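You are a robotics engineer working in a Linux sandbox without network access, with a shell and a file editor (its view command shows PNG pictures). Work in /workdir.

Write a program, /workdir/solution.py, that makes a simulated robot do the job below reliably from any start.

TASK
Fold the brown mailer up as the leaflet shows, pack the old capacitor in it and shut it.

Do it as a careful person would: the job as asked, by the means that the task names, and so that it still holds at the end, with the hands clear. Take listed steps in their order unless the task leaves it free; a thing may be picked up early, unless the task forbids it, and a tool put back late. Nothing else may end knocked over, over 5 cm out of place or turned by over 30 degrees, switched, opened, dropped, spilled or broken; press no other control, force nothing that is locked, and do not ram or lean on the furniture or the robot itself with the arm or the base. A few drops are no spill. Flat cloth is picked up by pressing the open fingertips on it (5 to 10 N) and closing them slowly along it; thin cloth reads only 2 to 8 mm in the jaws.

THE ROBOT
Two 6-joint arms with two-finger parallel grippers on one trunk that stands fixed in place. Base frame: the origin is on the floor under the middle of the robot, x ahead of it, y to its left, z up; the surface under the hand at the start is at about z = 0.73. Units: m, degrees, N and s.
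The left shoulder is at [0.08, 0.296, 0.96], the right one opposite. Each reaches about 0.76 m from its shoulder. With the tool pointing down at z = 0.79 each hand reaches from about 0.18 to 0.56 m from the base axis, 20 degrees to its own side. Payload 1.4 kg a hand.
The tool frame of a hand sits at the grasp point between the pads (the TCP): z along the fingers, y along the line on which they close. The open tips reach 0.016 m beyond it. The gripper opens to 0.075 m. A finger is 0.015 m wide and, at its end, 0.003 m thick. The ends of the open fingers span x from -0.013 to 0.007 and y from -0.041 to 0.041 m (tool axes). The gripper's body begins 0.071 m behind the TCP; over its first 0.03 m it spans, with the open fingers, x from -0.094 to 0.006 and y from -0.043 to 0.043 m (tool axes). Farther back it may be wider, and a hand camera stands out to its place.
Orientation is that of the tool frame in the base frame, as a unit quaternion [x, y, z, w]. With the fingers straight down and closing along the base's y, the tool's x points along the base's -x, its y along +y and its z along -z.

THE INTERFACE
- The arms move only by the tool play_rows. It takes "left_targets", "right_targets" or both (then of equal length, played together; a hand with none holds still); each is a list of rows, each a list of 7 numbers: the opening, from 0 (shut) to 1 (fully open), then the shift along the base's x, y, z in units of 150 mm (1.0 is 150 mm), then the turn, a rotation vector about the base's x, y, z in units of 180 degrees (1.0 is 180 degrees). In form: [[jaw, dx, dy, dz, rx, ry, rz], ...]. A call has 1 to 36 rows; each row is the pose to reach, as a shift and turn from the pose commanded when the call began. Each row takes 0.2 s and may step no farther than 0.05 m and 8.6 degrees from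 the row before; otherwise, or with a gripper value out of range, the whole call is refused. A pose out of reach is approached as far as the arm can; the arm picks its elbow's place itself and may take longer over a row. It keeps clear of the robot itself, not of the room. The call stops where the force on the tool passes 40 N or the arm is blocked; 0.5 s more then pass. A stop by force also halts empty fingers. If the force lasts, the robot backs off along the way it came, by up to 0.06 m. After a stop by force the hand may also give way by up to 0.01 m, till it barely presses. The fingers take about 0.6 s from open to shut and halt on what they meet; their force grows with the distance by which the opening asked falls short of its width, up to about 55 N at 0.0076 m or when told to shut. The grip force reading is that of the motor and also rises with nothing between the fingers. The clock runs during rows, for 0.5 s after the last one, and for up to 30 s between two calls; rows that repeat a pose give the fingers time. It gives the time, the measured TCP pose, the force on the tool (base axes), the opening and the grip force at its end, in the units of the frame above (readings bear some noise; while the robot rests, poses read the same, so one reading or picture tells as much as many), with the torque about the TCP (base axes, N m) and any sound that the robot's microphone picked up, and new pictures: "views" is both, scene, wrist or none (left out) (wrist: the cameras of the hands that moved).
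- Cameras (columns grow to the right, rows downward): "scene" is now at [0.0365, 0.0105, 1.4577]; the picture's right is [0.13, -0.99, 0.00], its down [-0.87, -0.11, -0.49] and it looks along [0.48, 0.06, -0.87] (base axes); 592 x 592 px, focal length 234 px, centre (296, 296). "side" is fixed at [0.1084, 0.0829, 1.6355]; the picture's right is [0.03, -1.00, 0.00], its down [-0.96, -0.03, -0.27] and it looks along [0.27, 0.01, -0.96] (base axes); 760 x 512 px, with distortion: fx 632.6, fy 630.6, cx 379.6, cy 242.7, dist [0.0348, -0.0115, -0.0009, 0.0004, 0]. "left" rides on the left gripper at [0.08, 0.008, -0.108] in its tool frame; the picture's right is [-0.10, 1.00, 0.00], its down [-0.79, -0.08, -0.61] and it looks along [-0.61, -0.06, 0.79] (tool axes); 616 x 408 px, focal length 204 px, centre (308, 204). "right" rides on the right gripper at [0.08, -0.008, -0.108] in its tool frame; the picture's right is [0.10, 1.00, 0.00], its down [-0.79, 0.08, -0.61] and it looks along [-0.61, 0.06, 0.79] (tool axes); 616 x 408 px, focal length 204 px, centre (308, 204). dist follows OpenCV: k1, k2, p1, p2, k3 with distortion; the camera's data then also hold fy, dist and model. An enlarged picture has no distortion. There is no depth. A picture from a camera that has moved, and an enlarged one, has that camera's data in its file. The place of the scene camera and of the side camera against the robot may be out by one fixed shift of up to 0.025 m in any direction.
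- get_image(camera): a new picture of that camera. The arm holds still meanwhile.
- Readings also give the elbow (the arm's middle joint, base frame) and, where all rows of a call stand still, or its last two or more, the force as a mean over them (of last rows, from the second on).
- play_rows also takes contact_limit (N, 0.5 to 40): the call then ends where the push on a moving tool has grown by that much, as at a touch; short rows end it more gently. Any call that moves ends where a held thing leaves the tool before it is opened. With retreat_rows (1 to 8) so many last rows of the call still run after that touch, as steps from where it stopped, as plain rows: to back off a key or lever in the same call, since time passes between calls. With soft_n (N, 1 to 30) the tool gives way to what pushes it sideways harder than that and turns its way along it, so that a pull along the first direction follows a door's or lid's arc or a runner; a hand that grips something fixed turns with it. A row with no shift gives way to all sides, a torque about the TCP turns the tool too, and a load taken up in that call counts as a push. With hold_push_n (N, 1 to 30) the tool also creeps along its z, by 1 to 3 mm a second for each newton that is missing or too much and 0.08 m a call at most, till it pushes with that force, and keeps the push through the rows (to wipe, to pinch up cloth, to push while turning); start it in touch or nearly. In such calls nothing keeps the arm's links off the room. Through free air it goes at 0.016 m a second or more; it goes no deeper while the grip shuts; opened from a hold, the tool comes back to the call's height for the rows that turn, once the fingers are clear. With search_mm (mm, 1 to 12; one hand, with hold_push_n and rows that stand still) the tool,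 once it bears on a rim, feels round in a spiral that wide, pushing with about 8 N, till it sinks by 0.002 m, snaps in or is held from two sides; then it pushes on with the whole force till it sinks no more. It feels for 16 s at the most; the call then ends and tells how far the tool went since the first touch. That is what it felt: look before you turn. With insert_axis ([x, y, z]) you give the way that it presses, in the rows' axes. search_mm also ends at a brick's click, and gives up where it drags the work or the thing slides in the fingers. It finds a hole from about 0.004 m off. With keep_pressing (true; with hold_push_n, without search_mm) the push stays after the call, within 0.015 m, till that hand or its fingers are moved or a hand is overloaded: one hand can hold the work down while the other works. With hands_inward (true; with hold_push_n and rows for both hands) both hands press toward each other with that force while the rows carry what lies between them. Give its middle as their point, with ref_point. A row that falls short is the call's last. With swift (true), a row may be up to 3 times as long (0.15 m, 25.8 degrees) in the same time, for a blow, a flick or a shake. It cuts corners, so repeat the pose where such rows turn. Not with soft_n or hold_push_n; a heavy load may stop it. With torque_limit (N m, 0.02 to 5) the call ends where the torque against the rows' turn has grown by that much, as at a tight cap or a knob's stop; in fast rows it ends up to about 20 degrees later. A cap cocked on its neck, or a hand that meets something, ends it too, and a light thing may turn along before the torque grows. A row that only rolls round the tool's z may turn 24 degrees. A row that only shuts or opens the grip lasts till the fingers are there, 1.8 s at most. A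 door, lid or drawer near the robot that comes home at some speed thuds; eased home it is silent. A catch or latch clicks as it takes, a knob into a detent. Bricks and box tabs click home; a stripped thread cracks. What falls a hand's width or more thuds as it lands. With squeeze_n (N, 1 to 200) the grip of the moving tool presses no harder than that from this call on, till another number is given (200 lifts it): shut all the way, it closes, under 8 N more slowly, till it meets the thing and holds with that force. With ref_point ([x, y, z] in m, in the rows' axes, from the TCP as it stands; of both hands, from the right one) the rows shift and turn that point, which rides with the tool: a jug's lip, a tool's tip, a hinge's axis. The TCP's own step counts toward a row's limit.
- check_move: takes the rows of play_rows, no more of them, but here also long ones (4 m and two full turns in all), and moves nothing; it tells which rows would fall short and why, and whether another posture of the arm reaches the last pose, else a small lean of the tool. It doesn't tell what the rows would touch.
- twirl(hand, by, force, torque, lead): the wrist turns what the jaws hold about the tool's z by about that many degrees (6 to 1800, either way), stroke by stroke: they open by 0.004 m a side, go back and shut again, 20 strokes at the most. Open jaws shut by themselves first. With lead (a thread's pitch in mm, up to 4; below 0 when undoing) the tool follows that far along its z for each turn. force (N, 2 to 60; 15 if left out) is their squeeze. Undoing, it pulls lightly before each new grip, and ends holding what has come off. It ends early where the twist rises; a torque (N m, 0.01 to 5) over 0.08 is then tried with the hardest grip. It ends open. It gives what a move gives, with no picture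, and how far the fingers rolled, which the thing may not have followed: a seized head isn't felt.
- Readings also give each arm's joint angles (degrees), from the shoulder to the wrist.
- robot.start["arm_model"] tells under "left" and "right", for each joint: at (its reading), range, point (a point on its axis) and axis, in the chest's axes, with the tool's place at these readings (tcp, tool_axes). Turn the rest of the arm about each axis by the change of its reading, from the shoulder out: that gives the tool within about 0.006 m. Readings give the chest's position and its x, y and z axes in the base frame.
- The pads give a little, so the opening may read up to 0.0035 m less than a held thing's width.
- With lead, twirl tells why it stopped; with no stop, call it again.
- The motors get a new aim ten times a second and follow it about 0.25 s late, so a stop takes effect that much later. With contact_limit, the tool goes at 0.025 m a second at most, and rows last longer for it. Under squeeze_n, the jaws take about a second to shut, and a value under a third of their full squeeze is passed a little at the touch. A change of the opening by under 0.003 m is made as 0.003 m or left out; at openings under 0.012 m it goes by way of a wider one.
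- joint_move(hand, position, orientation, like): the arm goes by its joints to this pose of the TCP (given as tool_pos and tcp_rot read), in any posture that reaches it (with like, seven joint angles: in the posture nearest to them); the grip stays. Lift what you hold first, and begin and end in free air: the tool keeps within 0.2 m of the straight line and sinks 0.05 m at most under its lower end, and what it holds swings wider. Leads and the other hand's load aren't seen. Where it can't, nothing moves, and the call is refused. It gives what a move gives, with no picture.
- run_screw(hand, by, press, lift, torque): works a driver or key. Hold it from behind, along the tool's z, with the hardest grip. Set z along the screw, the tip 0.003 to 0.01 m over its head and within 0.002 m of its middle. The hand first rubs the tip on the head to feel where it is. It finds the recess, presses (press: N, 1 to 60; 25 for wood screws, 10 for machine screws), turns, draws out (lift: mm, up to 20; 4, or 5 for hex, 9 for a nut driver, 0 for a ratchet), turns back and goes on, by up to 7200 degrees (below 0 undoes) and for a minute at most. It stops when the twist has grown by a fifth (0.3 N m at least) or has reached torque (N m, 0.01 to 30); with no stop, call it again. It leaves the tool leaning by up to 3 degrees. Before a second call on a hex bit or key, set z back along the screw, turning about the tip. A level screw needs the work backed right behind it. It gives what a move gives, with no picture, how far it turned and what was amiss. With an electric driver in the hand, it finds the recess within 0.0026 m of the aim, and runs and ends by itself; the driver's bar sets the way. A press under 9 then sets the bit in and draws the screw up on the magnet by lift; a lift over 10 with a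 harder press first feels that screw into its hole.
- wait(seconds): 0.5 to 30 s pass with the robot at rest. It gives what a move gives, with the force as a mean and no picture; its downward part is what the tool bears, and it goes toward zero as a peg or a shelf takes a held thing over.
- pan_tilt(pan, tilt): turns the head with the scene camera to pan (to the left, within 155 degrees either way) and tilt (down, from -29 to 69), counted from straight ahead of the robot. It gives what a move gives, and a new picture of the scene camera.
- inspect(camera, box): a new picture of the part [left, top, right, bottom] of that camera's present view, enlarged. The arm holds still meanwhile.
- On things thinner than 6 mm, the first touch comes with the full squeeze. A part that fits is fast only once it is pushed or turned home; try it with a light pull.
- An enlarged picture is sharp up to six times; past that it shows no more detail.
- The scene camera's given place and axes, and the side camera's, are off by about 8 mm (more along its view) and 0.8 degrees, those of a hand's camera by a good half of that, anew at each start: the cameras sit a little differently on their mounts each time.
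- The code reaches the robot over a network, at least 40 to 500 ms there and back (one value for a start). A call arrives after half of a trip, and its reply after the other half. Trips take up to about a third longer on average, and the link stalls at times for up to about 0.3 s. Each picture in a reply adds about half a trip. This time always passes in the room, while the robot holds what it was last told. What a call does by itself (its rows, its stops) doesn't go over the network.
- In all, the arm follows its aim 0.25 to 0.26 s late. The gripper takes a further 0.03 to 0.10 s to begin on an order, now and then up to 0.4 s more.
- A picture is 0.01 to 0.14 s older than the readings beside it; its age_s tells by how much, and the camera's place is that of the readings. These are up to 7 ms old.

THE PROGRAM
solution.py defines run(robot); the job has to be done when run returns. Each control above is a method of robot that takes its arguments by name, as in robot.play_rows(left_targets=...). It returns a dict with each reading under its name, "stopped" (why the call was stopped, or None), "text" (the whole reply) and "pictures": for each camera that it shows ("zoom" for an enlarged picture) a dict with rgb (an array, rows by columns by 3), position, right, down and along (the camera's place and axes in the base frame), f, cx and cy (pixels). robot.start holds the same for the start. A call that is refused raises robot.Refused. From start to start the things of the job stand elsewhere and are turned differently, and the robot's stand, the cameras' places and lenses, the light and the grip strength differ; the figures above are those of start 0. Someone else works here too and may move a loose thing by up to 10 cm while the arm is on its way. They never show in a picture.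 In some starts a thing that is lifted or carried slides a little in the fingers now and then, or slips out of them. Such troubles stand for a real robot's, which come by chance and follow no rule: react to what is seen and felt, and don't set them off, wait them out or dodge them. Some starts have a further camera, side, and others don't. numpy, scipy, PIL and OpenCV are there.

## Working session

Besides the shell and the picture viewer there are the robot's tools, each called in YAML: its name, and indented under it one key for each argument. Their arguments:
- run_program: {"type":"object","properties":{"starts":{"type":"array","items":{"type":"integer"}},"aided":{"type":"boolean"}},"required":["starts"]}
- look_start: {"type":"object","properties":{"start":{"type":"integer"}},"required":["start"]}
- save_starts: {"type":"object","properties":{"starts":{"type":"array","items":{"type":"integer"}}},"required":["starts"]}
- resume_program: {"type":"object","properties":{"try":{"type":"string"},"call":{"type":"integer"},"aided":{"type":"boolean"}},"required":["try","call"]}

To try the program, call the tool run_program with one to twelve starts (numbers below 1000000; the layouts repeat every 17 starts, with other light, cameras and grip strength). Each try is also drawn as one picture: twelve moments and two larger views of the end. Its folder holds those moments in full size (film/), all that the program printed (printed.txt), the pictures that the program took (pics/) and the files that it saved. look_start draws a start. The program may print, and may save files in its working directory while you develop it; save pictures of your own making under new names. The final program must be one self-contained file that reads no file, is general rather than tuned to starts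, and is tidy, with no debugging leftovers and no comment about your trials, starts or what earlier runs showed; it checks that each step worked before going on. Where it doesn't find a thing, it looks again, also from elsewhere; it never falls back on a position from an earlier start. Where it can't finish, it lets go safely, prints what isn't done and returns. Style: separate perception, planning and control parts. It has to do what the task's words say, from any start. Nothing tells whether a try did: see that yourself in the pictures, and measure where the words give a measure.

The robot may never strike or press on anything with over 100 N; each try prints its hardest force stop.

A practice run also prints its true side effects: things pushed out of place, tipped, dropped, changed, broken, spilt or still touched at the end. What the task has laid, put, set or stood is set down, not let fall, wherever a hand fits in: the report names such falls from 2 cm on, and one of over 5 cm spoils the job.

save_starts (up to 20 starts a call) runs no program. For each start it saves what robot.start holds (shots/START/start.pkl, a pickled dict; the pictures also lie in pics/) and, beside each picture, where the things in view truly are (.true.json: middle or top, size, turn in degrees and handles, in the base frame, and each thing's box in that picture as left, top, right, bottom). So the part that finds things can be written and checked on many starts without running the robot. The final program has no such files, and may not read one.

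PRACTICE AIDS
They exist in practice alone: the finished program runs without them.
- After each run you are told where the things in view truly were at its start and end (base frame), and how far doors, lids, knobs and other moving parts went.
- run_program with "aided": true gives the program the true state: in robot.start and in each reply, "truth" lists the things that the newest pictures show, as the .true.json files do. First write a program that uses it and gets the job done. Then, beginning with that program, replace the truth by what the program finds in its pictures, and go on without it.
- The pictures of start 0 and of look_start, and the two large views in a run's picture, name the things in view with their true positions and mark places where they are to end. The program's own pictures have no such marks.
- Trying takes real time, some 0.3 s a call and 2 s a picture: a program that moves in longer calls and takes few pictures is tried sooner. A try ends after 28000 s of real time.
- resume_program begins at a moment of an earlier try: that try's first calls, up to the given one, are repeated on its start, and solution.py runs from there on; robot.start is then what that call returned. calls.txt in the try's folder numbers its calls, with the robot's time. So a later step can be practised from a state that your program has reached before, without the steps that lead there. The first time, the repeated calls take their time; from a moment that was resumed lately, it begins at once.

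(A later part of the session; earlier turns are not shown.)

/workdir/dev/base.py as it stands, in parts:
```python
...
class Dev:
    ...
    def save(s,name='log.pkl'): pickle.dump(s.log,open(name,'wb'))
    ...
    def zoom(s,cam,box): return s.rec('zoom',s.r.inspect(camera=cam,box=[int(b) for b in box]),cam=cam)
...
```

resume_program:
  try: "087_start137"
  call: 128
  aided: false

```text
start 137: the program ran to its end; ended at 263 s after 6 calls; force stops 0; side effects: return box right roll is still touched; return box right inner is still touched; picture: runs/092_start137/film.png
truly, at the start (base frame, m): brown mailer middle [0.527, 0.273, 0.731], turned 144.0 degrees; old capacitor middle [0.43, -0.101, 0.746], turned -170.0 degrees; brown mailer inside top [0.525, 0.27, 0.733], turned 144.0 degrees; brown mailer right lid wing middle [0.353, 0.202, 0.731], turned to 0.0 degrees (shut 90.0, open 0.0); brown mailer right back ear middle [0.39, 0.275, 0.731], turned to 0.0 degrees (shut 90.0, open 0.0); brown mailer right inner wall middle [0.384, 0.375, 0.731], turned to 0.0 degrees (shut 90.0, open 0.0); brown mailer right wall top middle [0.407, 0.359, 0.731], turned to 0.0 degrees (shut 90.0, open 0.0); brown mailer right outer wall middle [0.431, 0.342, 0.731], turned to -0.0 degrees (shut 90.0, open 0.0); brown mailer lid middle [0.435, 0.145, 0.731], turned to -0.0 degrees (shut 90.0, open 0.0); brown mailer back wall middle [0.481, 0.208, 0.731], turned to -0.0 degrees (shut 90.0, open 0.0); brown mailer tuck flap middle [0.392, 0.085, 0.731], turned to -0.0 degrees (shut 90.0, open 0.0); brown mailer right front ear middle [0.481, 0.402, 0.731], turned to -0.0 degrees (shut 90.0, open 0.0); brown mailer front wall middle [0.573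, 0.337, 0.731], turned to 0.0 degrees (shut 90.0, open 0.0); brown mailer left lid wing middle [0.516, 0.085, 0.731], turned to 0.0 degrees (shut 90.0, open 0.0); brown mailer left back ear middle [0.574, 0.143, 0.731], turned to 0.0 degrees (shut 90.0, open 0.0)
truly, at the end (base frame, m): brown mailer middle [0.48, 0.096, 0.733], turned 158.0 degrees; old capacitor middle [0.361, -0.301, 0.746], turned -179.0 degrees; brown mailer inside top [0.479, 0.093, 0.735], turned 158.0 degrees; brown mailer right inner wall middle [0.341, 0.153, 0.758], turned to 91.6 degrees (shut 90.0, open 0.0); brown mailer right wall top middle [0.343, 0.152, 0.733], turned to 0.8 degrees (shut 90.0, open 0.0); brown mailer right outer wall middle [0.37, 0.141, 0.733], turned to -0.1 degrees (shut 90.0, open 0.0); brown mailer right front ear middle [0.404, 0.211, 0.732], turned to 0.0 degrees (shut 90.0, open 0.0); brown mailer right back ear middle [0.346, 0.066, 0.735], turned to 0.1 degrees (shut 90.0, open 0.0); brown mailer front wall middle [0.51, 0.17, 0.732], turned to 1.3 degrees (shut 90.0, open 0.0); brown mailer right lid wing middle [0.328, -0.013, 0.737], turned to 0.1 degrees (shut 90.0, open 0.0); brown mailer back wall middle [0.45, 0.023, 0.735], turned to 0.1 degrees (shut 90.0, open 0.0); brown mailer lid middle [0.421, -0.049, 0.737], turned to 0.0 degrees (shut 90.0, open 0.0); brown mailer left outer wall middle [0.59, 0.052, 0.733], turned to 0.1 degrees (shut 90.0, open 0.0); brown mailer left front ear middle [0.615, 0.126, 0.732], turned to 0.2 degrees (shut 90.0, open 0.0); brown mailer left back ear middle [0.556, -0.018, 0.735], turned to 0.1 degrees (shut 90.0, open 0.0); brown mailer tuck flap middle [0.393, -0.118, 0.739], turned to -0.0 degrees (shut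 90.0, open 0.0)
truly, parts that move: brown mailer right lid wing turns from 90 (shut) to 0 (open) degrees: 0 at the start, 0 to 0.1 on the way, 0.1 at the end; brown mailer right back ear turns from 90 (shut) to 0 (open) degrees: 0 at the start, 0 to 0.1 on the way, 0.1 at the end; brown mailer right inner wall turns from 90 (shut) to 0 (open) degrees: 0 at the start, 0 to 91.6 on the way, 91.6 at the end; brown mailer right wall top turns from 90 (shut) to 0 (open) degrees: 0 at the start, 0 to 2.7 on the way, 0.8 at the end; brown mailer right outer wall turns from 90 (shut) to 0 (open) degrees: -0 at the start, -0.6 to -0 on the way, -0.1 at the end; brown mailer lid turns from 90 (shut) to 0 (open) degrees: -0 at the start, -0 to 0.1 on the way, 0 at the end; brown mailer back wall turns from 90 (shut) to 0 (open) degrees: -0 at the start, -0 to 0.9 on the way, 0.1 at the end; brown mailer tuck flap turns from 90 (shut) to 0 (open) degrees: -0 at the start, -0 to -0 on the way, -0 at the end
1 0 least x 0.328 [0.3421, -0.072, 0.7545] [0.299, 0.893, -0.096, 0.323] [0.1, 3.8, 3.4] [56.2, 40.3, 0.0, 112.9, -10.7, 103.2, 14.7] None []
1 0 least x 0.328 [0.3475, 0.1521, 0.748] [0.805, 0.494, -0.278, 0.177] [-5.2, -2.1, 3.6] [15.1, 36.6, 0.0, 117.1, 34.8, 52.3, -104.8] None []
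0 0 least x 0.309 [0.3336, -0.0789, 0.7541] [0.309, 0.89, -0.112, 0.317] [-3.4, 4.9, 4.1] [56.9, 40.2, 0.0, 113.2, -11.3, 101.5, 14.7] None []
0 0 least x 0.309 [0.347, 0.1532, 0.7467] [0.805, 0.496, -0.277, 0.171] [-5.5, -0.8, 3.3] [15.2, 36.8, 0.0, 117.0, 34.9, 52.9, -104.4] None []
0 0.02 least x 0.289 [0.3308, -0.0788, 0.7549] [0.311, 0.89, -0.117, 0.312] [-2.3, 5.3, 3.7] [56.9, 39.8, 0.0, 113.6, -11.1, 100.7, 14.7] None []
0 0.02 least x 0.289 [0.3433, 0.1532, 0.7473] [0.801, 0.498, -0.283, 0.17] [-5.7, -2.2, 3.8] [15.1, 36.7, 0.0, 117.3, 35.5, 52.4, -104.3] None []
```

```bash
cd /workdir; cp old/tidy087.py solution.py
```

```text
(no output)
```

```bash
cd /workdir; cmp solution.py old/tidy087.py && echo same
```

```text
same
```

run_program:
  starts: [147,149,151,152,153,154]
  aided: false

```text
start 147: the program ran to its end; ended at 1097 s after 598 calls; force stops 0; side effects: none; picture: runs/093_start147/film.png
truly, at the start (base frame, m): brown mailer middle [0.443, 0.049, 0.731], turned -59.0 degrees; old capacitor middle [0.435, -0.309, 0.746], turned 135.0 degrees; brown mailer inside top [0.447, 0.051, 0.733], turned -59.0 degrees; brown mailer left front ear middle [0.318, 0.106, 0.731], turned to -0.0 degrees (shut 90.0, open 0.0); brown mailer left outer wall middle [0.382, 0.151, 0.731], turned to -0.0 degrees (shut 90.0, open 0.0); brown mailer left wall top middle [0.367, 0.175, 0.731], turned to 0.0 degrees (shut 90.0, open 0.0); brown mailer left inner wall middle [0.352, 0.2, 0.731], turned to 0.0 degrees (shut 90.0, open 0.0); brown mailer front wall middle [0.375, 0.008, 0.731], turned to 0.0 degrees (shut 90.0, open 0.0); brown mailer left back ear middle [0.452, 0.186, 0.731], turned to 0.0 degrees (shut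 90.0, open 0.0); brown mailer back wall middle [0.511, 0.09, 0.731], turned to -0.0 degrees (shut 90.0, open 0.0); brown mailer right front ear middle [0.435, -0.089, 0.731], turned to -0.0 degrees (shut 90.0, open 0.0); brown mailer left lid wing middle [0.527, 0.217, 0.731], turned to 0.0 degrees (shut 90.0, open 0.0); brown mailer right outer wall middle [0.505, -0.053, 0.731], turned to -0.0 degrees (shut 90.0, open 0.0); brown mailer lid middle [0.578, 0.13, 0.731], turned to -0.0 degrees (shut 90.0, open 0.0); brown mailer right wall top middle [0.519, -0.078, 0.731], turned to 0.0 degrees (shut 90.0, open 0.0); brown mailer right back ear middle [0.569, -0.008, 0.731], turned to 0.0 degrees (shut 90.0, open 0.0)
truly, at the end (base frame, m): brown mailer middle [0.412, -0.015, 0.731], turned -88.0 degrees; old capacitor middle [0.408, -0.028, 0.749], turned -90.0 degrees; brown mailer inside top [0.416, -0.014, 0.733], turned -88.0 degrees; brown mailer right wall top middle [0.414, -0.105, 0.783], turned to 82.9 degrees (shut 90.0, open 0.0); brown mailer right front ear middle [0.383, -0.106, 0.756], turned to 89.5 degrees (shut 90.0, open 0.0); brown mailer right outer wall middle [0.414, -0.108, 0.757], turned to 89.5 degrees (shut 90.0, open 0.0); brown mailer right lid wing middle [0.414, -0.097, 0.762], turned to 88.8 degrees (shut 90.0, open 0.0); brown mailer right inner wall middle [0.414, -0.101, 0.758], turned to 96.2 degrees (shut 90.0, open 0.0); brown mailer right back ear middle [0.444, -0.104, 0.755], turned to 89.5 degrees (shut 90.0, open 0.0); brown mailer left wall top middle [0.409, 0.076, 0.783], turned to 81.3 degrees (shut 90.0, open 0.0); brown mailer left front ear middle [0.378, 0.075, 0.756], turned to 89.5 degrees (shut 90.0, open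 0.0); brown mailer left outer wall middle [0.409, 0.079, 0.757], turned to 89.5 degrees (shut 90.0, open 0.0); brown mailer left inner wall middle [0.409, 0.072, 0.758], turned to 97.8 degrees (shut 90.0, open 0.0); brown mailer left lid wing middle [0.409, 0.068, 0.762], turned to 88.8 degrees (shut 90.0, open 0.0); brown mailer left back ear middle [0.439, 0.076, 0.755], turned to 89.5 degrees (shut 90.0, open 0.0); brown mailer lid middle [0.412, -0.015, 0.78], turned to 91.5 degrees (shut 90.0, open 0.0)
truly, parts that move: brown mailer left front ear turns from 90 (shut) to 0 (open) degrees: -0 at the start, -58 to 161 on the way, 89.5 at the end; brown mailer left outer wall turns from 90 (shut) to 0 (open) degrees: -0 at the start, -0.1 to 90.7 on the way, 89.5 at the end; brown mailer left wall top turns from 90 (shut) to 0 (open) degrees: 0 at the start, -1.5 to 82.8 on the way, 81.3 at the end; brown mailer left inner wall turns from 90 (shut) to 0 (open) degrees: 0 at the start, -0.1 to 138.5 on the way, 97.8 at the end; brown mailer front wall turns from 90 (shut) to 0 (open) degrees: 0 at the start, 0 to 157.8 on the way, 89.3 at the end; brown mailer left back ear turns from 90 (shut) to 0 (open) degrees: 0 at the start, -45.6 to 151.6 on the way, 89.5 at the end; brown mailer back wall turns from 90 (shut) to 0 (open) degrees: -0 at the start, -0 to 154.3 on the way, 91.1 at the end; brown mailer right front ear turns from 90 (shut) to 0 (open) degrees: -0 at the start, -58 to 163 on the way, 89.5 at the end
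Trouble in moving the capacitor aside: the capacitor slipped out of the jaws.
The mailer is folded, packed and shut.

start 149: the program ran to its end; ended at 1171 s after 587 calls; force stops 0; side effects: none; picture: runs/093_start149/film.png
truly, at the start (base frame, m): brown mailer middle [0.447, 0.237, 0.731], turned -133.0 degrees; old capacitor middle [0.562, -0.075, 0.746], turned 139.0 degrees; brown mailer inside top [0.45, 0.234, 0.733], turned -133.0 degrees; brown mailer front wall middle [0.389, 0.291, 0.731], turned to 0.0 degrees (shut 90.0, open 0.0); brown mailer left front ear middle [0.467, 0.373, 0.731], turned to -0.0 degrees (shut 90.0, open 0.0); brown mailer right front ear middle [0.312, 0.207, 0.731], turned to -0.0 degrees (shut 90.0, open 0.0); brown mailer left outer wall middle [0.528, 0.324, 0.731], turned to -0.0 degrees (shut 90.0, open 0.0); brown mailer right outer wall middle [0.366, 0.15, 0.731], turned to -0.0 degrees (shut 90.0, open 0.0); brown mailer left wall top middle [0.548, 0.345, 0.731], turned to 0.0 degrees (shut 90.0, open 0.0); brown mailer right wall top middle [0.346, 0.129, 0.731], turned to 0.0 degrees (shut 90.0, open 0.0); brown mailer left inner wall middle [0.567, 0.366, 0.731], turned to 0.0 degrees (shut 90.0, open 0.0); brown mailer back wall middle [0.505, 0.183, 0.731], turned to -0.0 degrees (shut 90.0, open 0.0); brown mailer right inner wall middle [0.327, 0.108, 0.731], turned to 0.0 degrees (shut 90.0, open 0.0); brown mailer left back ear middle [0.581, 0.266, 0.731], turned to 0.0 degrees (shut 90.0, open 0.0); brown mailer right back ear middle [0.427, 0.101, 0.731], turned to 0.0 degrees (shut 90.0, open 0.0); brown mailer lid middle [0.562, 0.129, 0.731], turned to -0.0 degrees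 (shut 90.0, open 0.0)
truly, at the end (base frame, m): brown mailer middle [0.413, -0.016, 0.731], turned -88.0 degrees; old capacitor middle [0.398, -0.019, 0.749], turned 92.0 degrees; brown mailer inside top [0.417, -0.016, 0.733], turned -88.0 degrees; brown mailer right wall top middle [0.416, -0.107, 0.782], turned to 90.0 degrees (shut 90.0, open 0.0); brown mailer right front ear middle [0.385, -0.108, 0.756], turned to 89.5 degrees (shut 90.0, open 0.0); brown mailer right outer wall middle [0.416, -0.11, 0.757], turned to 89.4 degrees (shut 90.0, open 0.0); brown mailer right lid wing middle [0.416, -0.099, 0.762], turned to 88.7 degrees (shut 90.0, open 0.0); brown mailer right inner wall middle [0.416, -0.103, 0.757], turned to 89.2 degrees (shut 90.0, open 0.0); brown mailer right back ear middle [0.446, -0.106, 0.755], turned to 89.5 degrees (shut 90.0, open 0.0); brown mailer left wall top middle [0.41, 0.074, 0.783], turned to 87.0 degrees (shut 90.0, open 0.0); brown mailer lid middle [0.414, -0.016, 0.78], turned to 91.5 degrees (shut 90.0, open 0.0); brown mailer front wall middle [0.359, -0.018, 0.757], turned to 89.3 degrees (shut 90.0, open 0.0); brown mailer tuck flap middle [0.362, -0.018, 0.756], turned to 88.0 degrees (shut 90.0, open 0.0); brown mailer left outer wall middle [0.41, 0.077, 0.757], turned to 89.4 degrees (shut 90.0, open 0.0); brown mailer left front ear middle [0.38, 0.073, 0.756], turned to 89.5 degrees (shut 90.0, open 0.0); brown mailer left lid wing middle [0.411, 0.066, 0.762], turned to 88.8 degrees (shut 90.0, open 0.0)
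truly, parts that move: brown mailer front wall turns from 90 (shut) to 0 (open) degrees: 0 at the start, 0 to 156.2 on the way, 89.3 at the end; brown mailer left front ear turns from 90 (shut) to 0 (open) degrees: -0 at the start, -52.8 to 160.4 on the way, 89.5 at the end; brown mailer right front ear turns from 90 (shut) to 0 (open) degrees: -0 at the start, -52.8 to 162.8 on the way, 89.5 at the end; brown mailer left outer wall turns from 90 (shut) to 0 (open) degrees: -0 at the start, -0.1 to 90.7 on the way, 89.4 at the end; brown mailer right outer wall turns from 90 (shut) to 0 (open) degrees: -0 at the start, -1.5 to 90.7 on the way, 89.4 at the end; brown mailer left wall top turns from 90 (shut) to 0 (open) degrees: 0 at the start, -1.2 to 88.6 on the way, 87 at the end; brown mailer right wall top turns from 90 (shut) to 0 (open) degrees: 0 at the start, -1.8 to 91.5 on the way, 90 at the end; brown mailer left inner wall turns from 90 (shut) to 0 (open) degrees: 0 at the start, -0.1 to 136.1 on the way, 92.2 at the end
Trouble in sliding the mailer: the mailer has been moved.
The mailer is folded, packed and shut.

start 151: the program ran to its end; ended at 1172 s after 676 calls; force stops 0; side effects: none; picture: runs/093_start151/film.png
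truly, at the start (base frame, m): brown mailer middle [0.375, 0.099, 0.731], turned -66.0 degrees; old capacitor middle [0.405, -0.228, 0.746], turned -160.0 degrees; brown mailer inside top [0.379, 0.101, 0.733], turned -66.0 degrees; brown mailer left front ear middle [0.258, 0.172, 0.731], turned to -0.0 degrees (shut 90.0, open 0.0); brown mailer left outer wall middle [0.328, 0.209, 0.731], turned to -0.0 degrees (shut 90.0, open 0.0); brown mailer left wall top middle [0.316, 0.235, 0.731], turned to 0.0 degrees (shut 90.0, open 0.0); brown mailer front wall middle [0.303, 0.068, 0.731], turned to 0.0 degrees (shut 90.0, open 0.0); brown mailer left inner wall middle [0.305, 0.261, 0.731], turned to 0.0 degrees (shut 90.0, open 0.0); brown mailer left back ear middle [0.402, 0.235, 0.731], turned to 0.0 degrees (shut 90.0, open 0.0); brown mailer back wall middle [0.448, 0.131, 0.731], turned to -0.0 degrees (shut 90.0, open 0.0); brown mailer right front ear middle [0.349, -0.036, 0.731], turned to -0.0 degrees (shut 90.0, open 0.0); brown mailer left lid wing middle [0.481, 0.255, 0.731], turned to 0.0 degrees (shut 90.0, open 0.0); brown mailer right outer wall middle [0.423, -0.01, 0.731], turned to -0.0 degrees (shut 90.0, open 0.0); brown mailer lid middle [0.52, 0.162, 0.731], turned to -0.0 degrees (shut 90.0, open 0.0); brown mailer right back ear middle [0.492, 0.027, 0.731], turned to 0.0 degrees (shut 90.0, open 0.0); brown mailer right wall top middle [0.434, -0.036, 0.731], turned to 0.0 degrees (shut 90.0, open 0.0)
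truly, at the end (base frame, m): brown mailer middle [0.409, -0.028, 0.731], turned -87.0 degrees; old capacitor middle [0.401, -0.042, 0.749], turned -89.0 degrees; brown mailer inside top [0.413, -0.027, 0.733], turned -87.0 degrees; brown mailer left wall top middle [0.404, 0.062, 0.783], turned to 84.0 degrees (shut 90.0, open 0.0); brown mailer left front ear middle [0.373, 0.061, 0.756], turned to 89.5 degrees (shut 90.0, open 0.0); brown mailer left outer wall middle [0.404, 0.066, 0.757], turned to 89.5 degrees (shut 90.0, open 0.0); brown mailer left inner wall middle [0.404, 0.059, 0.758], turned to 95.2 degrees (shut 90.0, open 0.0); brown mailer left lid wing middle [0.405, 0.055, 0.762], turned to 88.8 degrees (shut 90.0, open 0.0); brown mailer right wall top middle [0.414, -0.118, 0.783], turned to 86.8 degrees (shut 90.0, open 0.0); brown mailer left back ear middle [0.434, 0.064, 0.755], turned to 89.5 degrees (shut 90.0, open 0.0); brown mailer right front ear middle [0.384, -0.119, 0.756], turned to 89.5 degrees (shut 90.0, open 0.0); brown mailer right outer wall middle [0.415, -0.121, 0.757], turned to 89.4 degrees (shut 90.0, open 0.0); brown mailer right inner wall middle [0.414, -0.114, 0.758], turned to 92.4 degrees (shut 90.0, open 0.0); brown mailer right lid wing middle [0.414, -0.108, 0.762], turned to 95.4 degrees (shut 90.0, open 0.0); brown mailer right back ear middle [0.444, -0.116, 0.755], turned to 89.5 degrees (shut 90.0, open 0.0); brown mailer lid middle [0.41, -0.028, 0.78], turned to 91.5 degrees (shut 90.0, open 0.0)
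truly, parts that move: brown mailer left front ear turns from 90 (shut) to 0 (open) degrees: -0 at the start, -77.2 to 160.4 on the way, 89.5 at the end; brown mailer left outer wall turns from 90 (shut) to 0 (open) degrees: -0 at the start, -0.1 to 90.7 on the way, 89.5 at the end; brown mailer left wall top turns from 90 (shut) to 0 (open) degrees: 0 at the start, -1 to 85.4 on the way, 84 at the end; brown mailer front wall turns from 90 (shut) to 0 (open) degrees: 0 at the start, 0 to 162.4 on the way, 89.3 at the end; brown mailer left inner wall turns from 90 (shut) to 0 (open) degrees: 0 at the start, 0 to 138.6 on the way, 95.2 at the end; brown mailer left back ear turns from 90 (shut) to 0 (open) degrees: 0 at the start, -41.7 to 153.9 on the way, 89.5 at the end; brown mailer back wall turns from 90 (shut) to 0 (open) degrees: -0 at the start, -0 to 153.1 on the way, 91.1 at the end; brown mailer right front ear turns from 90 (shut) to 0 (open) degrees: -0 at the start, -77.2 to 163.9 on the way, 89.5 at the end
Trouble in curling a flap: left hand out of reach, approached as far as the arm can: row 1 (row 1: the arm would meet the robot's body; short by 0.021 m and 4.0 degrees).
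Trouble in rolling the sides: the tabs did not click.
The mailer is folded, packed and shut.

start 152: the program ran to its end; ended at 1110 s after 623 calls; force stops 1, the hardest at 40 N; side effects: none; picture: runs/093_start152/film.png
truly, at the start (base frame, m): brown mailer middle [0.494, 0.059, 0.731], turned 62.0 degrees; old capacitor middle [0.427, -0.217, 0.746], turned 66.0 degrees; brown mailer inside top [0.491, 0.061, 0.733], turned 62.0 degrees; brown mailer lid middle [0.355, 0.134, 0.731], turned to -0.0 degrees (shut 90.0, open 0.0); brown mailer tuck flap middle [0.29, 0.169, 0.731], turned to -0.0 degrees (shut 90.0, open 0.0); brown mailer left lid wing middle [0.307, 0.046, 0.731], turned to 0.0 degrees (shut 90.0, open 0.0); brown mailer back wall middle [0.424, 0.097, 0.731], turned to -0.0 degrees (shut 90.0, open 0.0); brown mailer left inner wall middle [0.411, -0.096, 0.731], turned to 0.0 degrees (shut 90.0, open 0.0); brown mailer left back ear middle [0.372, -0.004, 0.731], turned to 0.0 degrees (shut 90.0, open 0.0); brown mailer right lid wing middle [0.401, 0.223, 0.731], turned to 0.0 degrees (shut 90.0, open 0.0); brown mailer left wall top middle [0.425, -0.071, 0.731], turned to 0.0 degrees (shut 90.0, open 0.0); brown mailer left outer wall middle [0.438, -0.046, 0.731], turned to -0.0 degrees (shut 90.0, open 0.0); brown mailer right back ear middle [0.479, 0.196, 0.731], turned to 0.0 degrees (shut 90.0, open 0.0); brown mailer left front ear middle [0.51, -0.077, 0.731], turned to -0.0 degrees (shut 90.0, open 0.0); brown mailer right outer wall middle [0.55, 0.164, 0.731], turned to -0.0 degrees (shut 90.0, open 0.0); brown mailer right wall top middle [0.564, 0.19, 0.731], turned to 0.0 degrees (shut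 90.0, open 0.0)
truly, at the end (base frame, m): brown mailer middle [0.417, -0.009, 0.731], turned -89.0 degrees; old capacitor middle [0.407, -0.012, 0.749], turned 96.0 degrees; brown mailer inside top [0.421, -0.009, 0.733], turned -89.0 degrees; brown mailer left wall top middle [0.415, 0.081, 0.783], turned to 83.4 degrees (shut 90.0, open 0.0); brown mailer left front ear middle [0.384, 0.08, 0.756], turned to 89.5 degrees (shut 90.0, open 0.0); brown mailer left outer wall middle [0.414, 0.084, 0.757], turned to 89.5 degrees (shut 90.0, open 0.0); brown mailer right wall top middle [0.419, -0.1, 0.783], turned to 88.1 degrees (shut 90.0, open 0.0); brown mailer left inner wall middle [0.415, 0.077, 0.758], turned to 95.7 degrees (shut 90.0, open 0.0); brown mailer left lid wing middle [0.415, 0.073, 0.762], turned to 88.8 degrees (shut 90.0, open 0.0); brown mailer left back ear middle [0.445, 0.082, 0.755], turned to 89.5 degrees (shut 90.0, open 0.0); brown mailer right front ear middle [0.388, -0.1, 0.756], turned to 89.5 degrees (shut 90.0, open 0.0); brown mailer right outer wall middle [0.419, -0.103, 0.757], turned to 89.4 degrees (shut 90.0, open 0.0); brown mailer right lid wing middle [0.419, -0.092, 0.762], turned to 88.7 degrees (shut 90.0, open 0.0); brown mailer right inner wall middle [0.419, -0.096, 0.758], turned to 91.0 degrees (shut 90.0, open 0.0); brown mailer right back ear middle [0.449, -0.099, 0.755], turned to 89.5 degrees (shut 90.0, open 0.0); brown mailer lid middle [0.417, -0.009, 0.78], turned to 91.2 degrees (shut 90.0, open 0.0)
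truly, parts that move: brown mailer lid turns from 90 (shut) to 0 (open) degrees: -0 at the start, -22.9 to 91.2 on the way, 91.2 at the end; brown mailer tuck flap turns from 90 (shut) to 0 (open) degrees: -0 at the start, -0 to 116.5 on the way, 88.3 at the end; brown mailer left lid wing turns from 90 (shut) to 0 (open) degrees: 0 at the start, -1 to 166.4 on the way, 88.8 at the end; brown mailer back wall turns from 90 (shut) to 0 (open) degrees: -0 at the start, -0 to 156 on the way, 91.3 at the end; brown mailer left inner wall turns from 90 (shut) to 0 (open) degrees: 0 at the start, 0 to 131.5 on the way, 95.7 at the end; brown mailer left back ear turns from 90 (shut) to 0 (open) degrees: 0 at the start, -51.1 to 152.9 on the way, 89.5 at the end; brown mailer right lid wing turns from 90 (shut) to 0 (open) degrees: 0 at the start, 0 to 165.5 on the way, 88.7 at the end; brown mailer left wall top turns from 90 (shut) to 0 (open) degrees: 0 at the start, -1.6 to 84.9 on the way, 83.4 at the end
Trouble in shutting the lid: stopped in row 4 (right hand): the force on the tool passed its limit at 40 N (the readings are from after the stop); the commanded pose is now the measured one.
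The mailer is folded, packed and shut.

start 153: the program ran to its end; ended at 1141 s after 607 calls; force stops 0; side effects: none; picture: runs/093_start153/film.png
truly, at the start (base frame, m): brown mailer middle [0.35, 0.159, 0.731], turned -133.0 degrees; old capacitor middle [0.317, -0.072, 0.746], turned -130.0 degrees; brown mailer inside top [0.353, 0.156, 0.733], turned -133.0 degrees; brown mailer right lid wing middle [0.396, -0.023, 0.731], turned to 0.0 degrees (shut 90.0, open 0.0); brown mailer left front ear middle [0.371, 0.295, 0.731], turned to -0.0 degrees (shut 90.0, open 0.0); brown mailer right back ear middle [0.329, 0.023, 0.731], turned to 0.0 degrees (shut 90.0, open 0.0); brown mailer left inner wall middle [0.471, 0.287, 0.731], turned to 0.0 degrees (shut 90.0, open 0.0); brown mailer left wall top middle [0.452, 0.266, 0.731], turned to 0.0 degrees (shut 90.0, open 0.0); brown mailer left outer wall middle [0.432, 0.245, 0.731], turned to -0.0 degrees (shut 90.0, open 0.0); brown mailer right inner wall middle [0.229, 0.031, 0.731], turned to 0.0 degrees (shut 90.0, open 0.0); brown mailer right wall top middle [0.248, 0.051, 0.731], turned to 0.0 degrees (shut 90.0, open 0.0); brown mailer right outer wall middle [0.268, 0.072, 0.731], turned to -0.0 degrees (shut 90.0, open 0.0); brown mailer lid middle [0.464, 0.05, 0.731], turned to -0.0 degrees (shut 90.0, open 0.0); brown mailer front wall middle [0.293, 0.213, 0.731], turned to 0.0 degrees (shut 90.0, open 0.0); brown mailer back wall middle [0.408, 0.104, 0.731], turned to -0.0 degrees (shut 90.0, open 0.0); brown mailer tuck flap middle [0.518, -0.001, 0.731], turned to -0.0 degrees (shut 90.0, open 0.0)
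truly, at the end (base frame, m): brown mailer middle [0.408, -0.014, 0.731], turned -89.0 degrees; old capacitor middle [0.402, -0.026, 0.749], turned -88.0 degrees; brown mailer inside top [0.412, -0.014, 0.733], turned -89.0 degrees; brown mailer right wall top middle [0.41, -0.105, 0.783], turned to 87.4 degrees (shut 90.0, open 0.0); brown mailer left wall top middle [0.406, 0.076, 0.783], turned to 88.2 degrees (shut 90.0, open 0.0); brown mailer left front ear middle [0.375, 0.075, 0.756], turned to 89.5 degrees (shut 90.0, open 0.0); brown mailer left outer wall middle [0.406, 0.079, 0.757], turned to 89.4 degrees (shut 90.0, open 0.0); brown mailer right outer wall middle [0.41, -0.108, 0.757], turned to 89.4 degrees (shut 90.0, open 0.0); brown mailer right front ear middle [0.379, -0.105, 0.756], turned to 89.5 degrees (shut 90.0, open 0.0); brown mailer left lid wing middle [0.406, 0.068, 0.762], turned to 88.8 degrees (shut 90.0, open 0.0); brown mailer left inner wall middle [0.406, 0.072, 0.758], turned to 91.0 degrees (shut 90.0, open 0.0); brown mailer right lid wing middle [0.41, -0.097, 0.762], turned to 88.8 degrees (shut 90.0, open 0.0); brown mailer right inner wall middle [0.41, -0.101, 0.758], turned to 91.8 degrees (shut 90.0, open 0.0); brown mailer right back ear middle [0.44, -0.104, 0.755], turned to 89.5 degrees (shut 90.0, open 0.0); brown mailer left back ear middle [0.436, 0.076, 0.755], turned to 89.5 degrees (shut 90.0, open 0.0); brown mailer front wall middle [0.354, -0.016, 0.757], turned to 89.3 degrees (shut 90.0, open 0.0)
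truly, parts that move: brown mailer right lid wing turns from 90 (shut) to 0 (open) degrees: 0 at the start, 0 to 165 on the way, 88.8 at the end; brown mailer left front ear turns from 90 (shut) to 0 (open) degrees: -0 at the start, -77.1 to 159.2 on the way, 89.5 at the end; brown mailer right back ear turns from 90 (shut) to 0 (open) degrees: 0 at the start, -53.3 to 156 on the way, 89.5 at the end; brown mailer left inner wall turns from 90 (shut) to 0 (open) degrees: 0 at the start, 0 to 135.7 on the way, 91 at the end; brown mailer left wall top turns from 90 (shut) to 0 (open) degrees: 0 at the start, -1.1 to 89.6 on the way, 88.2 at the end; brown mailer left outer wall turns from 90 (shut) to 0 (open) degrees: -0 at the start, -2.4 to 90.7 on the way, 89.4 at the end; brown mailer right inner wall turns from 90 (shut) to 0 (open) degrees: 0 at the start, -0.1 to 133.4 on the way, 91.8 at the end; brown mailer right wall top turns from 90 (shut) to 0 (open) degrees: 0 at the start, -1.4 to 88.8 on the way, 87.4 at the end
The mailer is folded, packed and shut.

start 154: the program ran to its end; ended at 1391 s after 691 calls; force stops 0; side effects: none; picture: runs/093_start154/film.png
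truly, at the start (base frame, m): brown mailer middle [0.527, 0.273, 0.731], turned 144.0 degrees; old capacitor middle [0.43, -0.101, 0.746], turned -170.0 degrees; brown mailer inside top [0.525, 0.27, 0.733], turned 144.0 degrees; brown mailer right back ear middle [0.389, 0.275, 0.731], turned to 0.0 degrees (shut 90.0, open 0.0); brown mailer right lid wing middle [0.353, 0.202, 0.731], turned to 0.0 degrees (shut 90.0, open 0.0); brown mailer right wall top middle [0.407, 0.359, 0.731], turned to 0.0 degrees (shut 90.0, open 0.0); brown mailer right inner wall middle [0.384, 0.376, 0.731], turned to 0.0 degrees (shut 90.0, open 0.0); brown mailer right outer wall middle [0.43, 0.342, 0.731], turned to -0.0 degrees (shut 90.0, open 0.0); brown mailer lid middle [0.435, 0.145, 0.731], turned to -0.0 degrees (shut 90.0, open 0.0); brown mailer back wall middle [0.481, 0.208, 0.731], turned to -0.0 degrees (shut 90.0, open 0.0); brown mailer tuck flap middle [0.392, 0.085, 0.731], turned to -0.0 degrees (shut 90.0, open 0.0); brown mailer right front ear middle [0.48, 0.403, 0.731], turned to -0.0 degrees (shut 90.0, open 0.0); brown mailer front wall middle [0.573, 0.337, 0.731], turned to 0.0 degrees (shut 90.0, open 0.0); brown mailer left lid wing middle [0.516, 0.086, 0.731], turned to 0.0 degrees (shut 90.0, open 0.0); brown mailer left back ear middle [0.574, 0.143, 0.731], turned to 0.0 degrees (shut 90.0, open 0.0); brown mailer left outer wall middle [0.624, 0.204, 0.731], turned to -0.0 degrees (shut 90.0, open 0.0)
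truly, at the end (base frame, m): brown mailer middle [0.395, -0.015, 0.731], turned -90.0 degrees; old capacitor middle [0.384, -0.026, 0.749], turned -85.0 degrees; brown mailer inside top [0.399, -0.015, 0.733], turned -90.0 degrees; brown mailer right wall top middle [0.396, -0.105, 0.783], turned to 82.4 degrees (shut 90.0, open 0.0); brown mailer left wall top middle [0.395, 0.075, 0.783], turned to 83.5 degrees (shut 90.0, open 0.0); brown mailer left front ear middle [0.364, 0.075, 0.756], turned to 89.5 degrees (shut 90.0, open 0.0); brown mailer right outer wall middle [0.396, -0.108, 0.757], turned to 89.5 degrees (shut 90.0, open 0.0); brown mailer left outer wall middle [0.395, 0.079, 0.757], turned to 89.5 degrees (shut 90.0, open 0.0); brown mailer right front ear middle [0.365, -0.105, 0.756], turned to 89.5 degrees (shut 90.0, open 0.0); brown mailer right lid wing middle [0.396, -0.097, 0.762], turned to 88.8 degrees (shut 90.0, open 0.0); brown mailer right inner wall middle [0.396, -0.101, 0.758], turned to 96.8 degrees (shut 90.0, open 0.0); brown mailer left inner wall middle [0.395, 0.072, 0.758], turned to 95.6 degrees (shut 90.0, open 0.0); brown mailer left lid wing middle [0.395, 0.065, 0.762], turned to 95.6 degrees (shut 90.0, open 0.0); brown mailer right back ear middle [0.426, -0.105, 0.755], turned to 89.5 degrees (shut 90.0, open 0.0); brown mailer left back ear middle [0.425, 0.075, 0.755], turned to 89.5 degrees (shut 90.0, open 0.0); brown mailer lid middle [0.396, -0.015, 0.78], turned to 91.5 degrees (shut 90.0, open 0.0)
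truly, parts that move: brown mailer right back ear turns from 90 (shut) to 0 (open) degrees: 0 at the start, -42.2 to 165.2 on the way, 89.5 at the end; brown mailer right lid wing turns from 90 (shut) to 0 (open) degrees: 0 at the start, 0 to 167.2 on the way, 88.8 at the end; brown mailer right wall top turns from 90 (shut) to 0 (open) degrees: 0 at the start, -0.9 to 83.9 on the way, 82.4 at the end; brown mailer right inner wall turns from 90 (shut) to 0 (open) degrees: 0 at the start, 0 to 136.1 on the way, 96.8 at the end; brown mailer right outer wall turns from 90 (shut) to 0 (open) degrees: -0 at the start, -0.1 to 90.7 on the way, 89.5 at the end; brown mailer lid turns from 90 (shut) to 0 (open) degrees: -0 at the start, -21.8 to 91.5 on the way, 91.5 at the end; brown mailer back wall turns from 90 (shut) to 0 (open) degrees: -0 at the start, -0 to 153.3 on the way, 91.1 at the end; brown mailer tuck flap turns from 90 (shut) to 0 (open) degrees: -0 at the start, -0 to 118.5 on the way, 88 at the end
Trouble in sliding the mailer: the mailer has been moved.
Trouble in sliding the mailer: the mailer has been moved.
Trouble in packing the capacitor: the capacitor is not where it was.
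The mailer is folded, packed and shut.
```

```bash
cd /workdir; tail -28 runs/093_start152/calls.txt | awk '{printf "%s:%s:%s  ", $1,$2,substr($4,1,4)}'; echo; grep -n "def perform" -A32 dev/ops.py | cut -c1-250; python3 - <<'E'
from PIL import Image, ImageDraw
import glob
S=[147,149,151,152,153,154]
sheet=Image.new('RGB',(3*500,2*500))
for i,s in enumerate(S):
    fs=sorted(glob.glob(f'runs/093_start{s}/pics/*zoom.png'),key=lambda f:int(f.split('/')[-1].split('_')[0]))
    im=Image.open(fs[-1]).convert('RGB'); im.thumbnail((500,500)); ImageDraw.Draw(im).text((4,4),f'{s} {fs[-1].split("/")[-1]}',fill='yellow')
    sheet.paste(im,(i%3*500,i//3*500))
sheet.save('tmp/ends093.png')
E
```

```text
596:1074.8:play  597:1076.8:play  598:1080.9:play  599:1082.0:wait  600:1082.1:insp  601:1082.3:insp  602:1082.4:insp  603:1085.8:play  604:1085.9:insp  605:1087.6:play  606:1088.6:play  607:1089.6:play  608:1092.8:play  609:1093.8:play  610:1094.8:play  611:1096.6:play  612:1098.0:play  613:1099.3:play  614:1100.4:wait  615:1102.6:play  616:1103.4:join  617:1106.1:play  618:1107.4:join  619:1108.2:play  620:1109.2:wait  621:1109.3:insp  622:1109.5:insp  623:1109.6:insp  
264:def perform(B, P):
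265-    debug_check(B, P); last = P.stages['out'][-1][1]; B.busy = P.hand
266-    B.loose = {name for stage in P.stages.values() for _, angles in stage for name in angles if abs(angles[name] - P.angles[name]) > 1}
267-    if P.hold: travel(B, P.other, hover(P.hold)); confirm(B); hold_on(B, P.other, P.hold); travel(B, P.hand, P.keys('in')[0])
268-    else: make_way(B, P.hand, [B.f.key(key) for key in P.keys()]); travel(B, P.hand, P.keys('in')[0]); confirm(B)
269-    PLAYERS[type(P)](B, P); B.angles = dict(last); home(B, P.hand)
270-    if P.hold: let_go(B, P.other)
```

View /workdir/tmp/ends093.png

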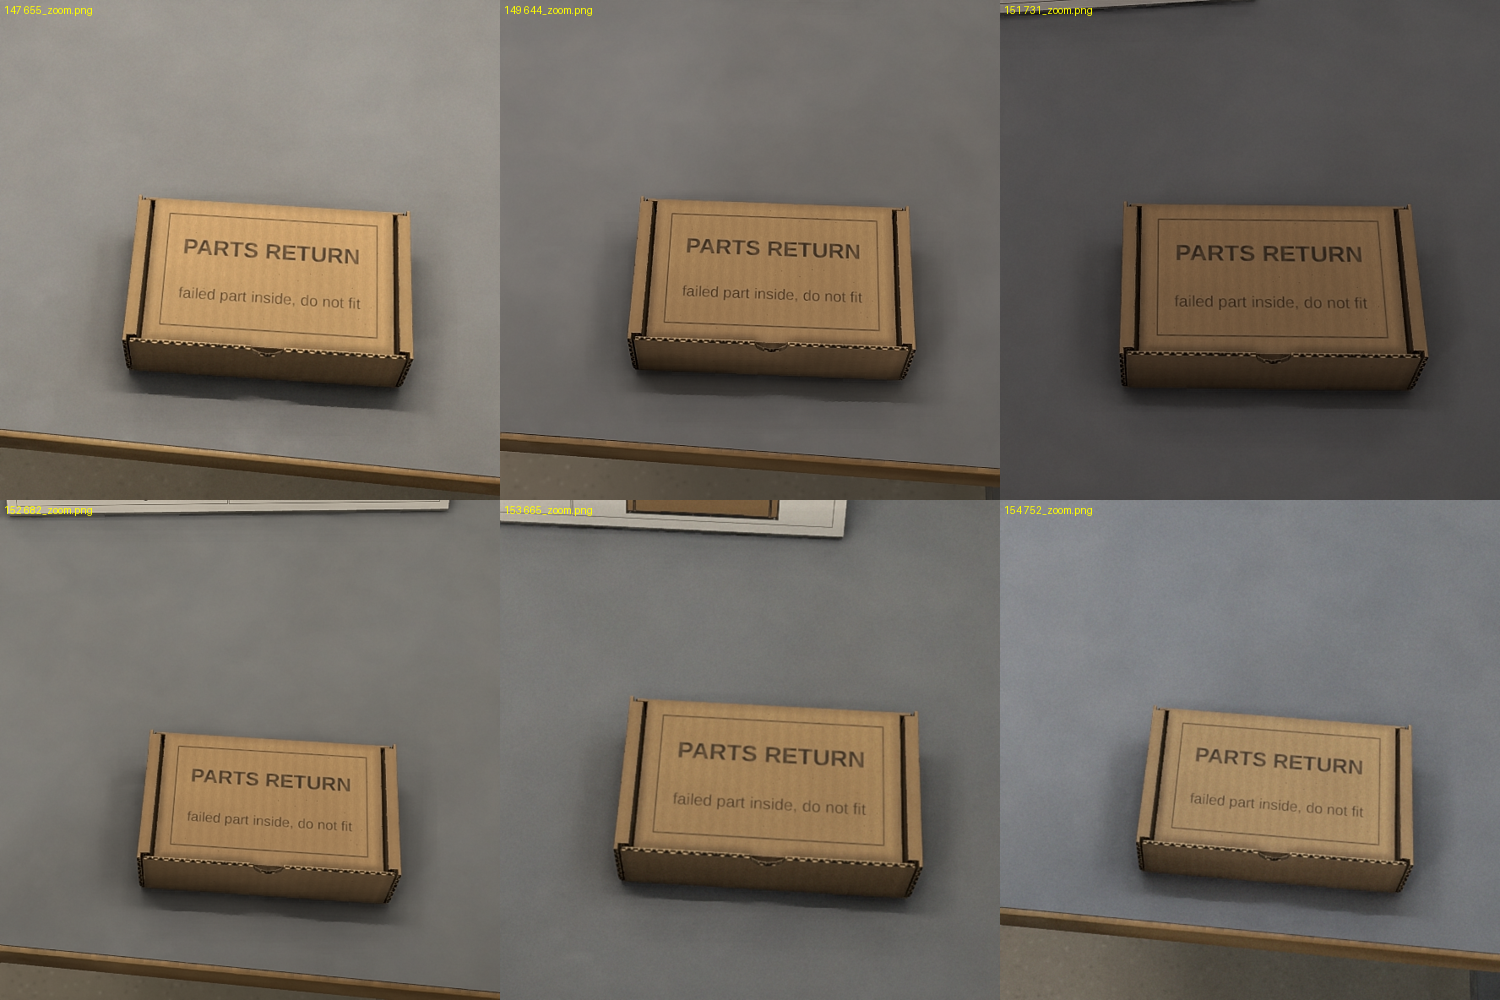

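```bash
cd /workdir; cmp solution.py runs/093_start152/solution.py && cmp solution.py runs/087_start137/solution.py && echo "delivered file = tested file"; grep -n -i "debug\|pickle\|[^_a-z]open(\|truth\|/workdir\|start [0-9]\|todo:\|fixme" solution.py; grep -n "^import\|^from\|^# [A-Z]" solution.py; sed -n 1,22p solution.py; cat runs/087_start*/printed.txt runs/093_start*/printed.txt | cut -c1-90 | sort | uniq -c
```

```text
delivered file = tested file
3020:            if not todo:
3766:    if not todo:
3857:        while todo:
12:import copy
13:import re
14:from collections import Counter
15:from itertools import permutations, product
17:import cv2
18:import numpy as np
19:from scipy.optimize import least_squares
20:from scipy.spatial import cKDTree
21:from scipy.spatial.transform import Rotation
25:# Geometry
184:# Model of the mailer and the capacitor
246:# The slots in the floor that take the tabs of the sides.
443:# Points on the capacitor ("the can"), in its own frame.
450:# Model of the hands and arms
943:# Perception: pictures
1093:# Perception: the flat blank and the room
1190:# Usual size of the errors that Arm.correct takes.
1234:# Perception: the folded mailer
1237:# The angles over which each kind of crease is sought.
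1484:# Perception: the capacitor
1570:# Planning: reach and free motion
1630:# Where the hands are out of every way.
1791:# Planning: curling the flaps and sliding the mailer
2139:# Planning: the folds
2143:# For each fold: how the working hand is tilted at some angles of the crease (see blend), and where and how the other
2791:# Planning: the capacitor
2939:# Control: the arms
3188:# Control: looking
3321:# Control: curling the flaps and sliding the mailer
3457:# Control: the folds
3601:# Control: the capacitor
3696:# The job: each phase chooses its next step from what was last seen, as (name, action), or None once it is done
3817:# How often a step may be taken; four times for the others.
"""Fold the brown mailer up as its leaflet shows, pack the old capacitor in it and shut it.

The robot first calibrates its arms against the flat blank. It then raises the front and back walls, folds in the
ears, rolls the sides over them till their tabs click, lays the capacitor inside, folds the lid's wings and tuck
flap and shuts the lid. After every step it fits a jointed model of the mailer to the pictures of three cameras and
chooses the next step from what it sees, so a step that has not worked is taken again.

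The parts, in order: geometry, models, perception, planning, control and the job.
Lengths are in mm, angles in degrees and forces in N; joint vectors q are in radians, save in Reach.
"""

import copy
import re
from collections import Counter
from itertools import permutations, product

import cv2
import numpy as np
from scipy.optimize import least_squares
from scipy.spatial import cKDTree
from scipy.spatial.transform import Rotation

     18 The mailer is folded, packed and shut.
      1 Trouble in curling a flap: left hand out of reach, approached as far as the arm can: row 1
      1 Trouble in curling a flap: the finger slipped off the flap.
      2 Trouble in moving the capacitor aside: the capacitor slipped out of the jaws.
      1 Trouble in packing the capacitor: the capacitor is not where it was.
      2 Trouble in rolling the sides: the tabs did not click.
      1 Trouble in shutting the lid: stopped in row 4 (right hand): the force on the tool passed i
      1 Trouble in sliding the mailer: stopped in row 14 (left hand): the force on the tool passed
      3 Trouble in sliding the mailer: the mailer has been moved.
```

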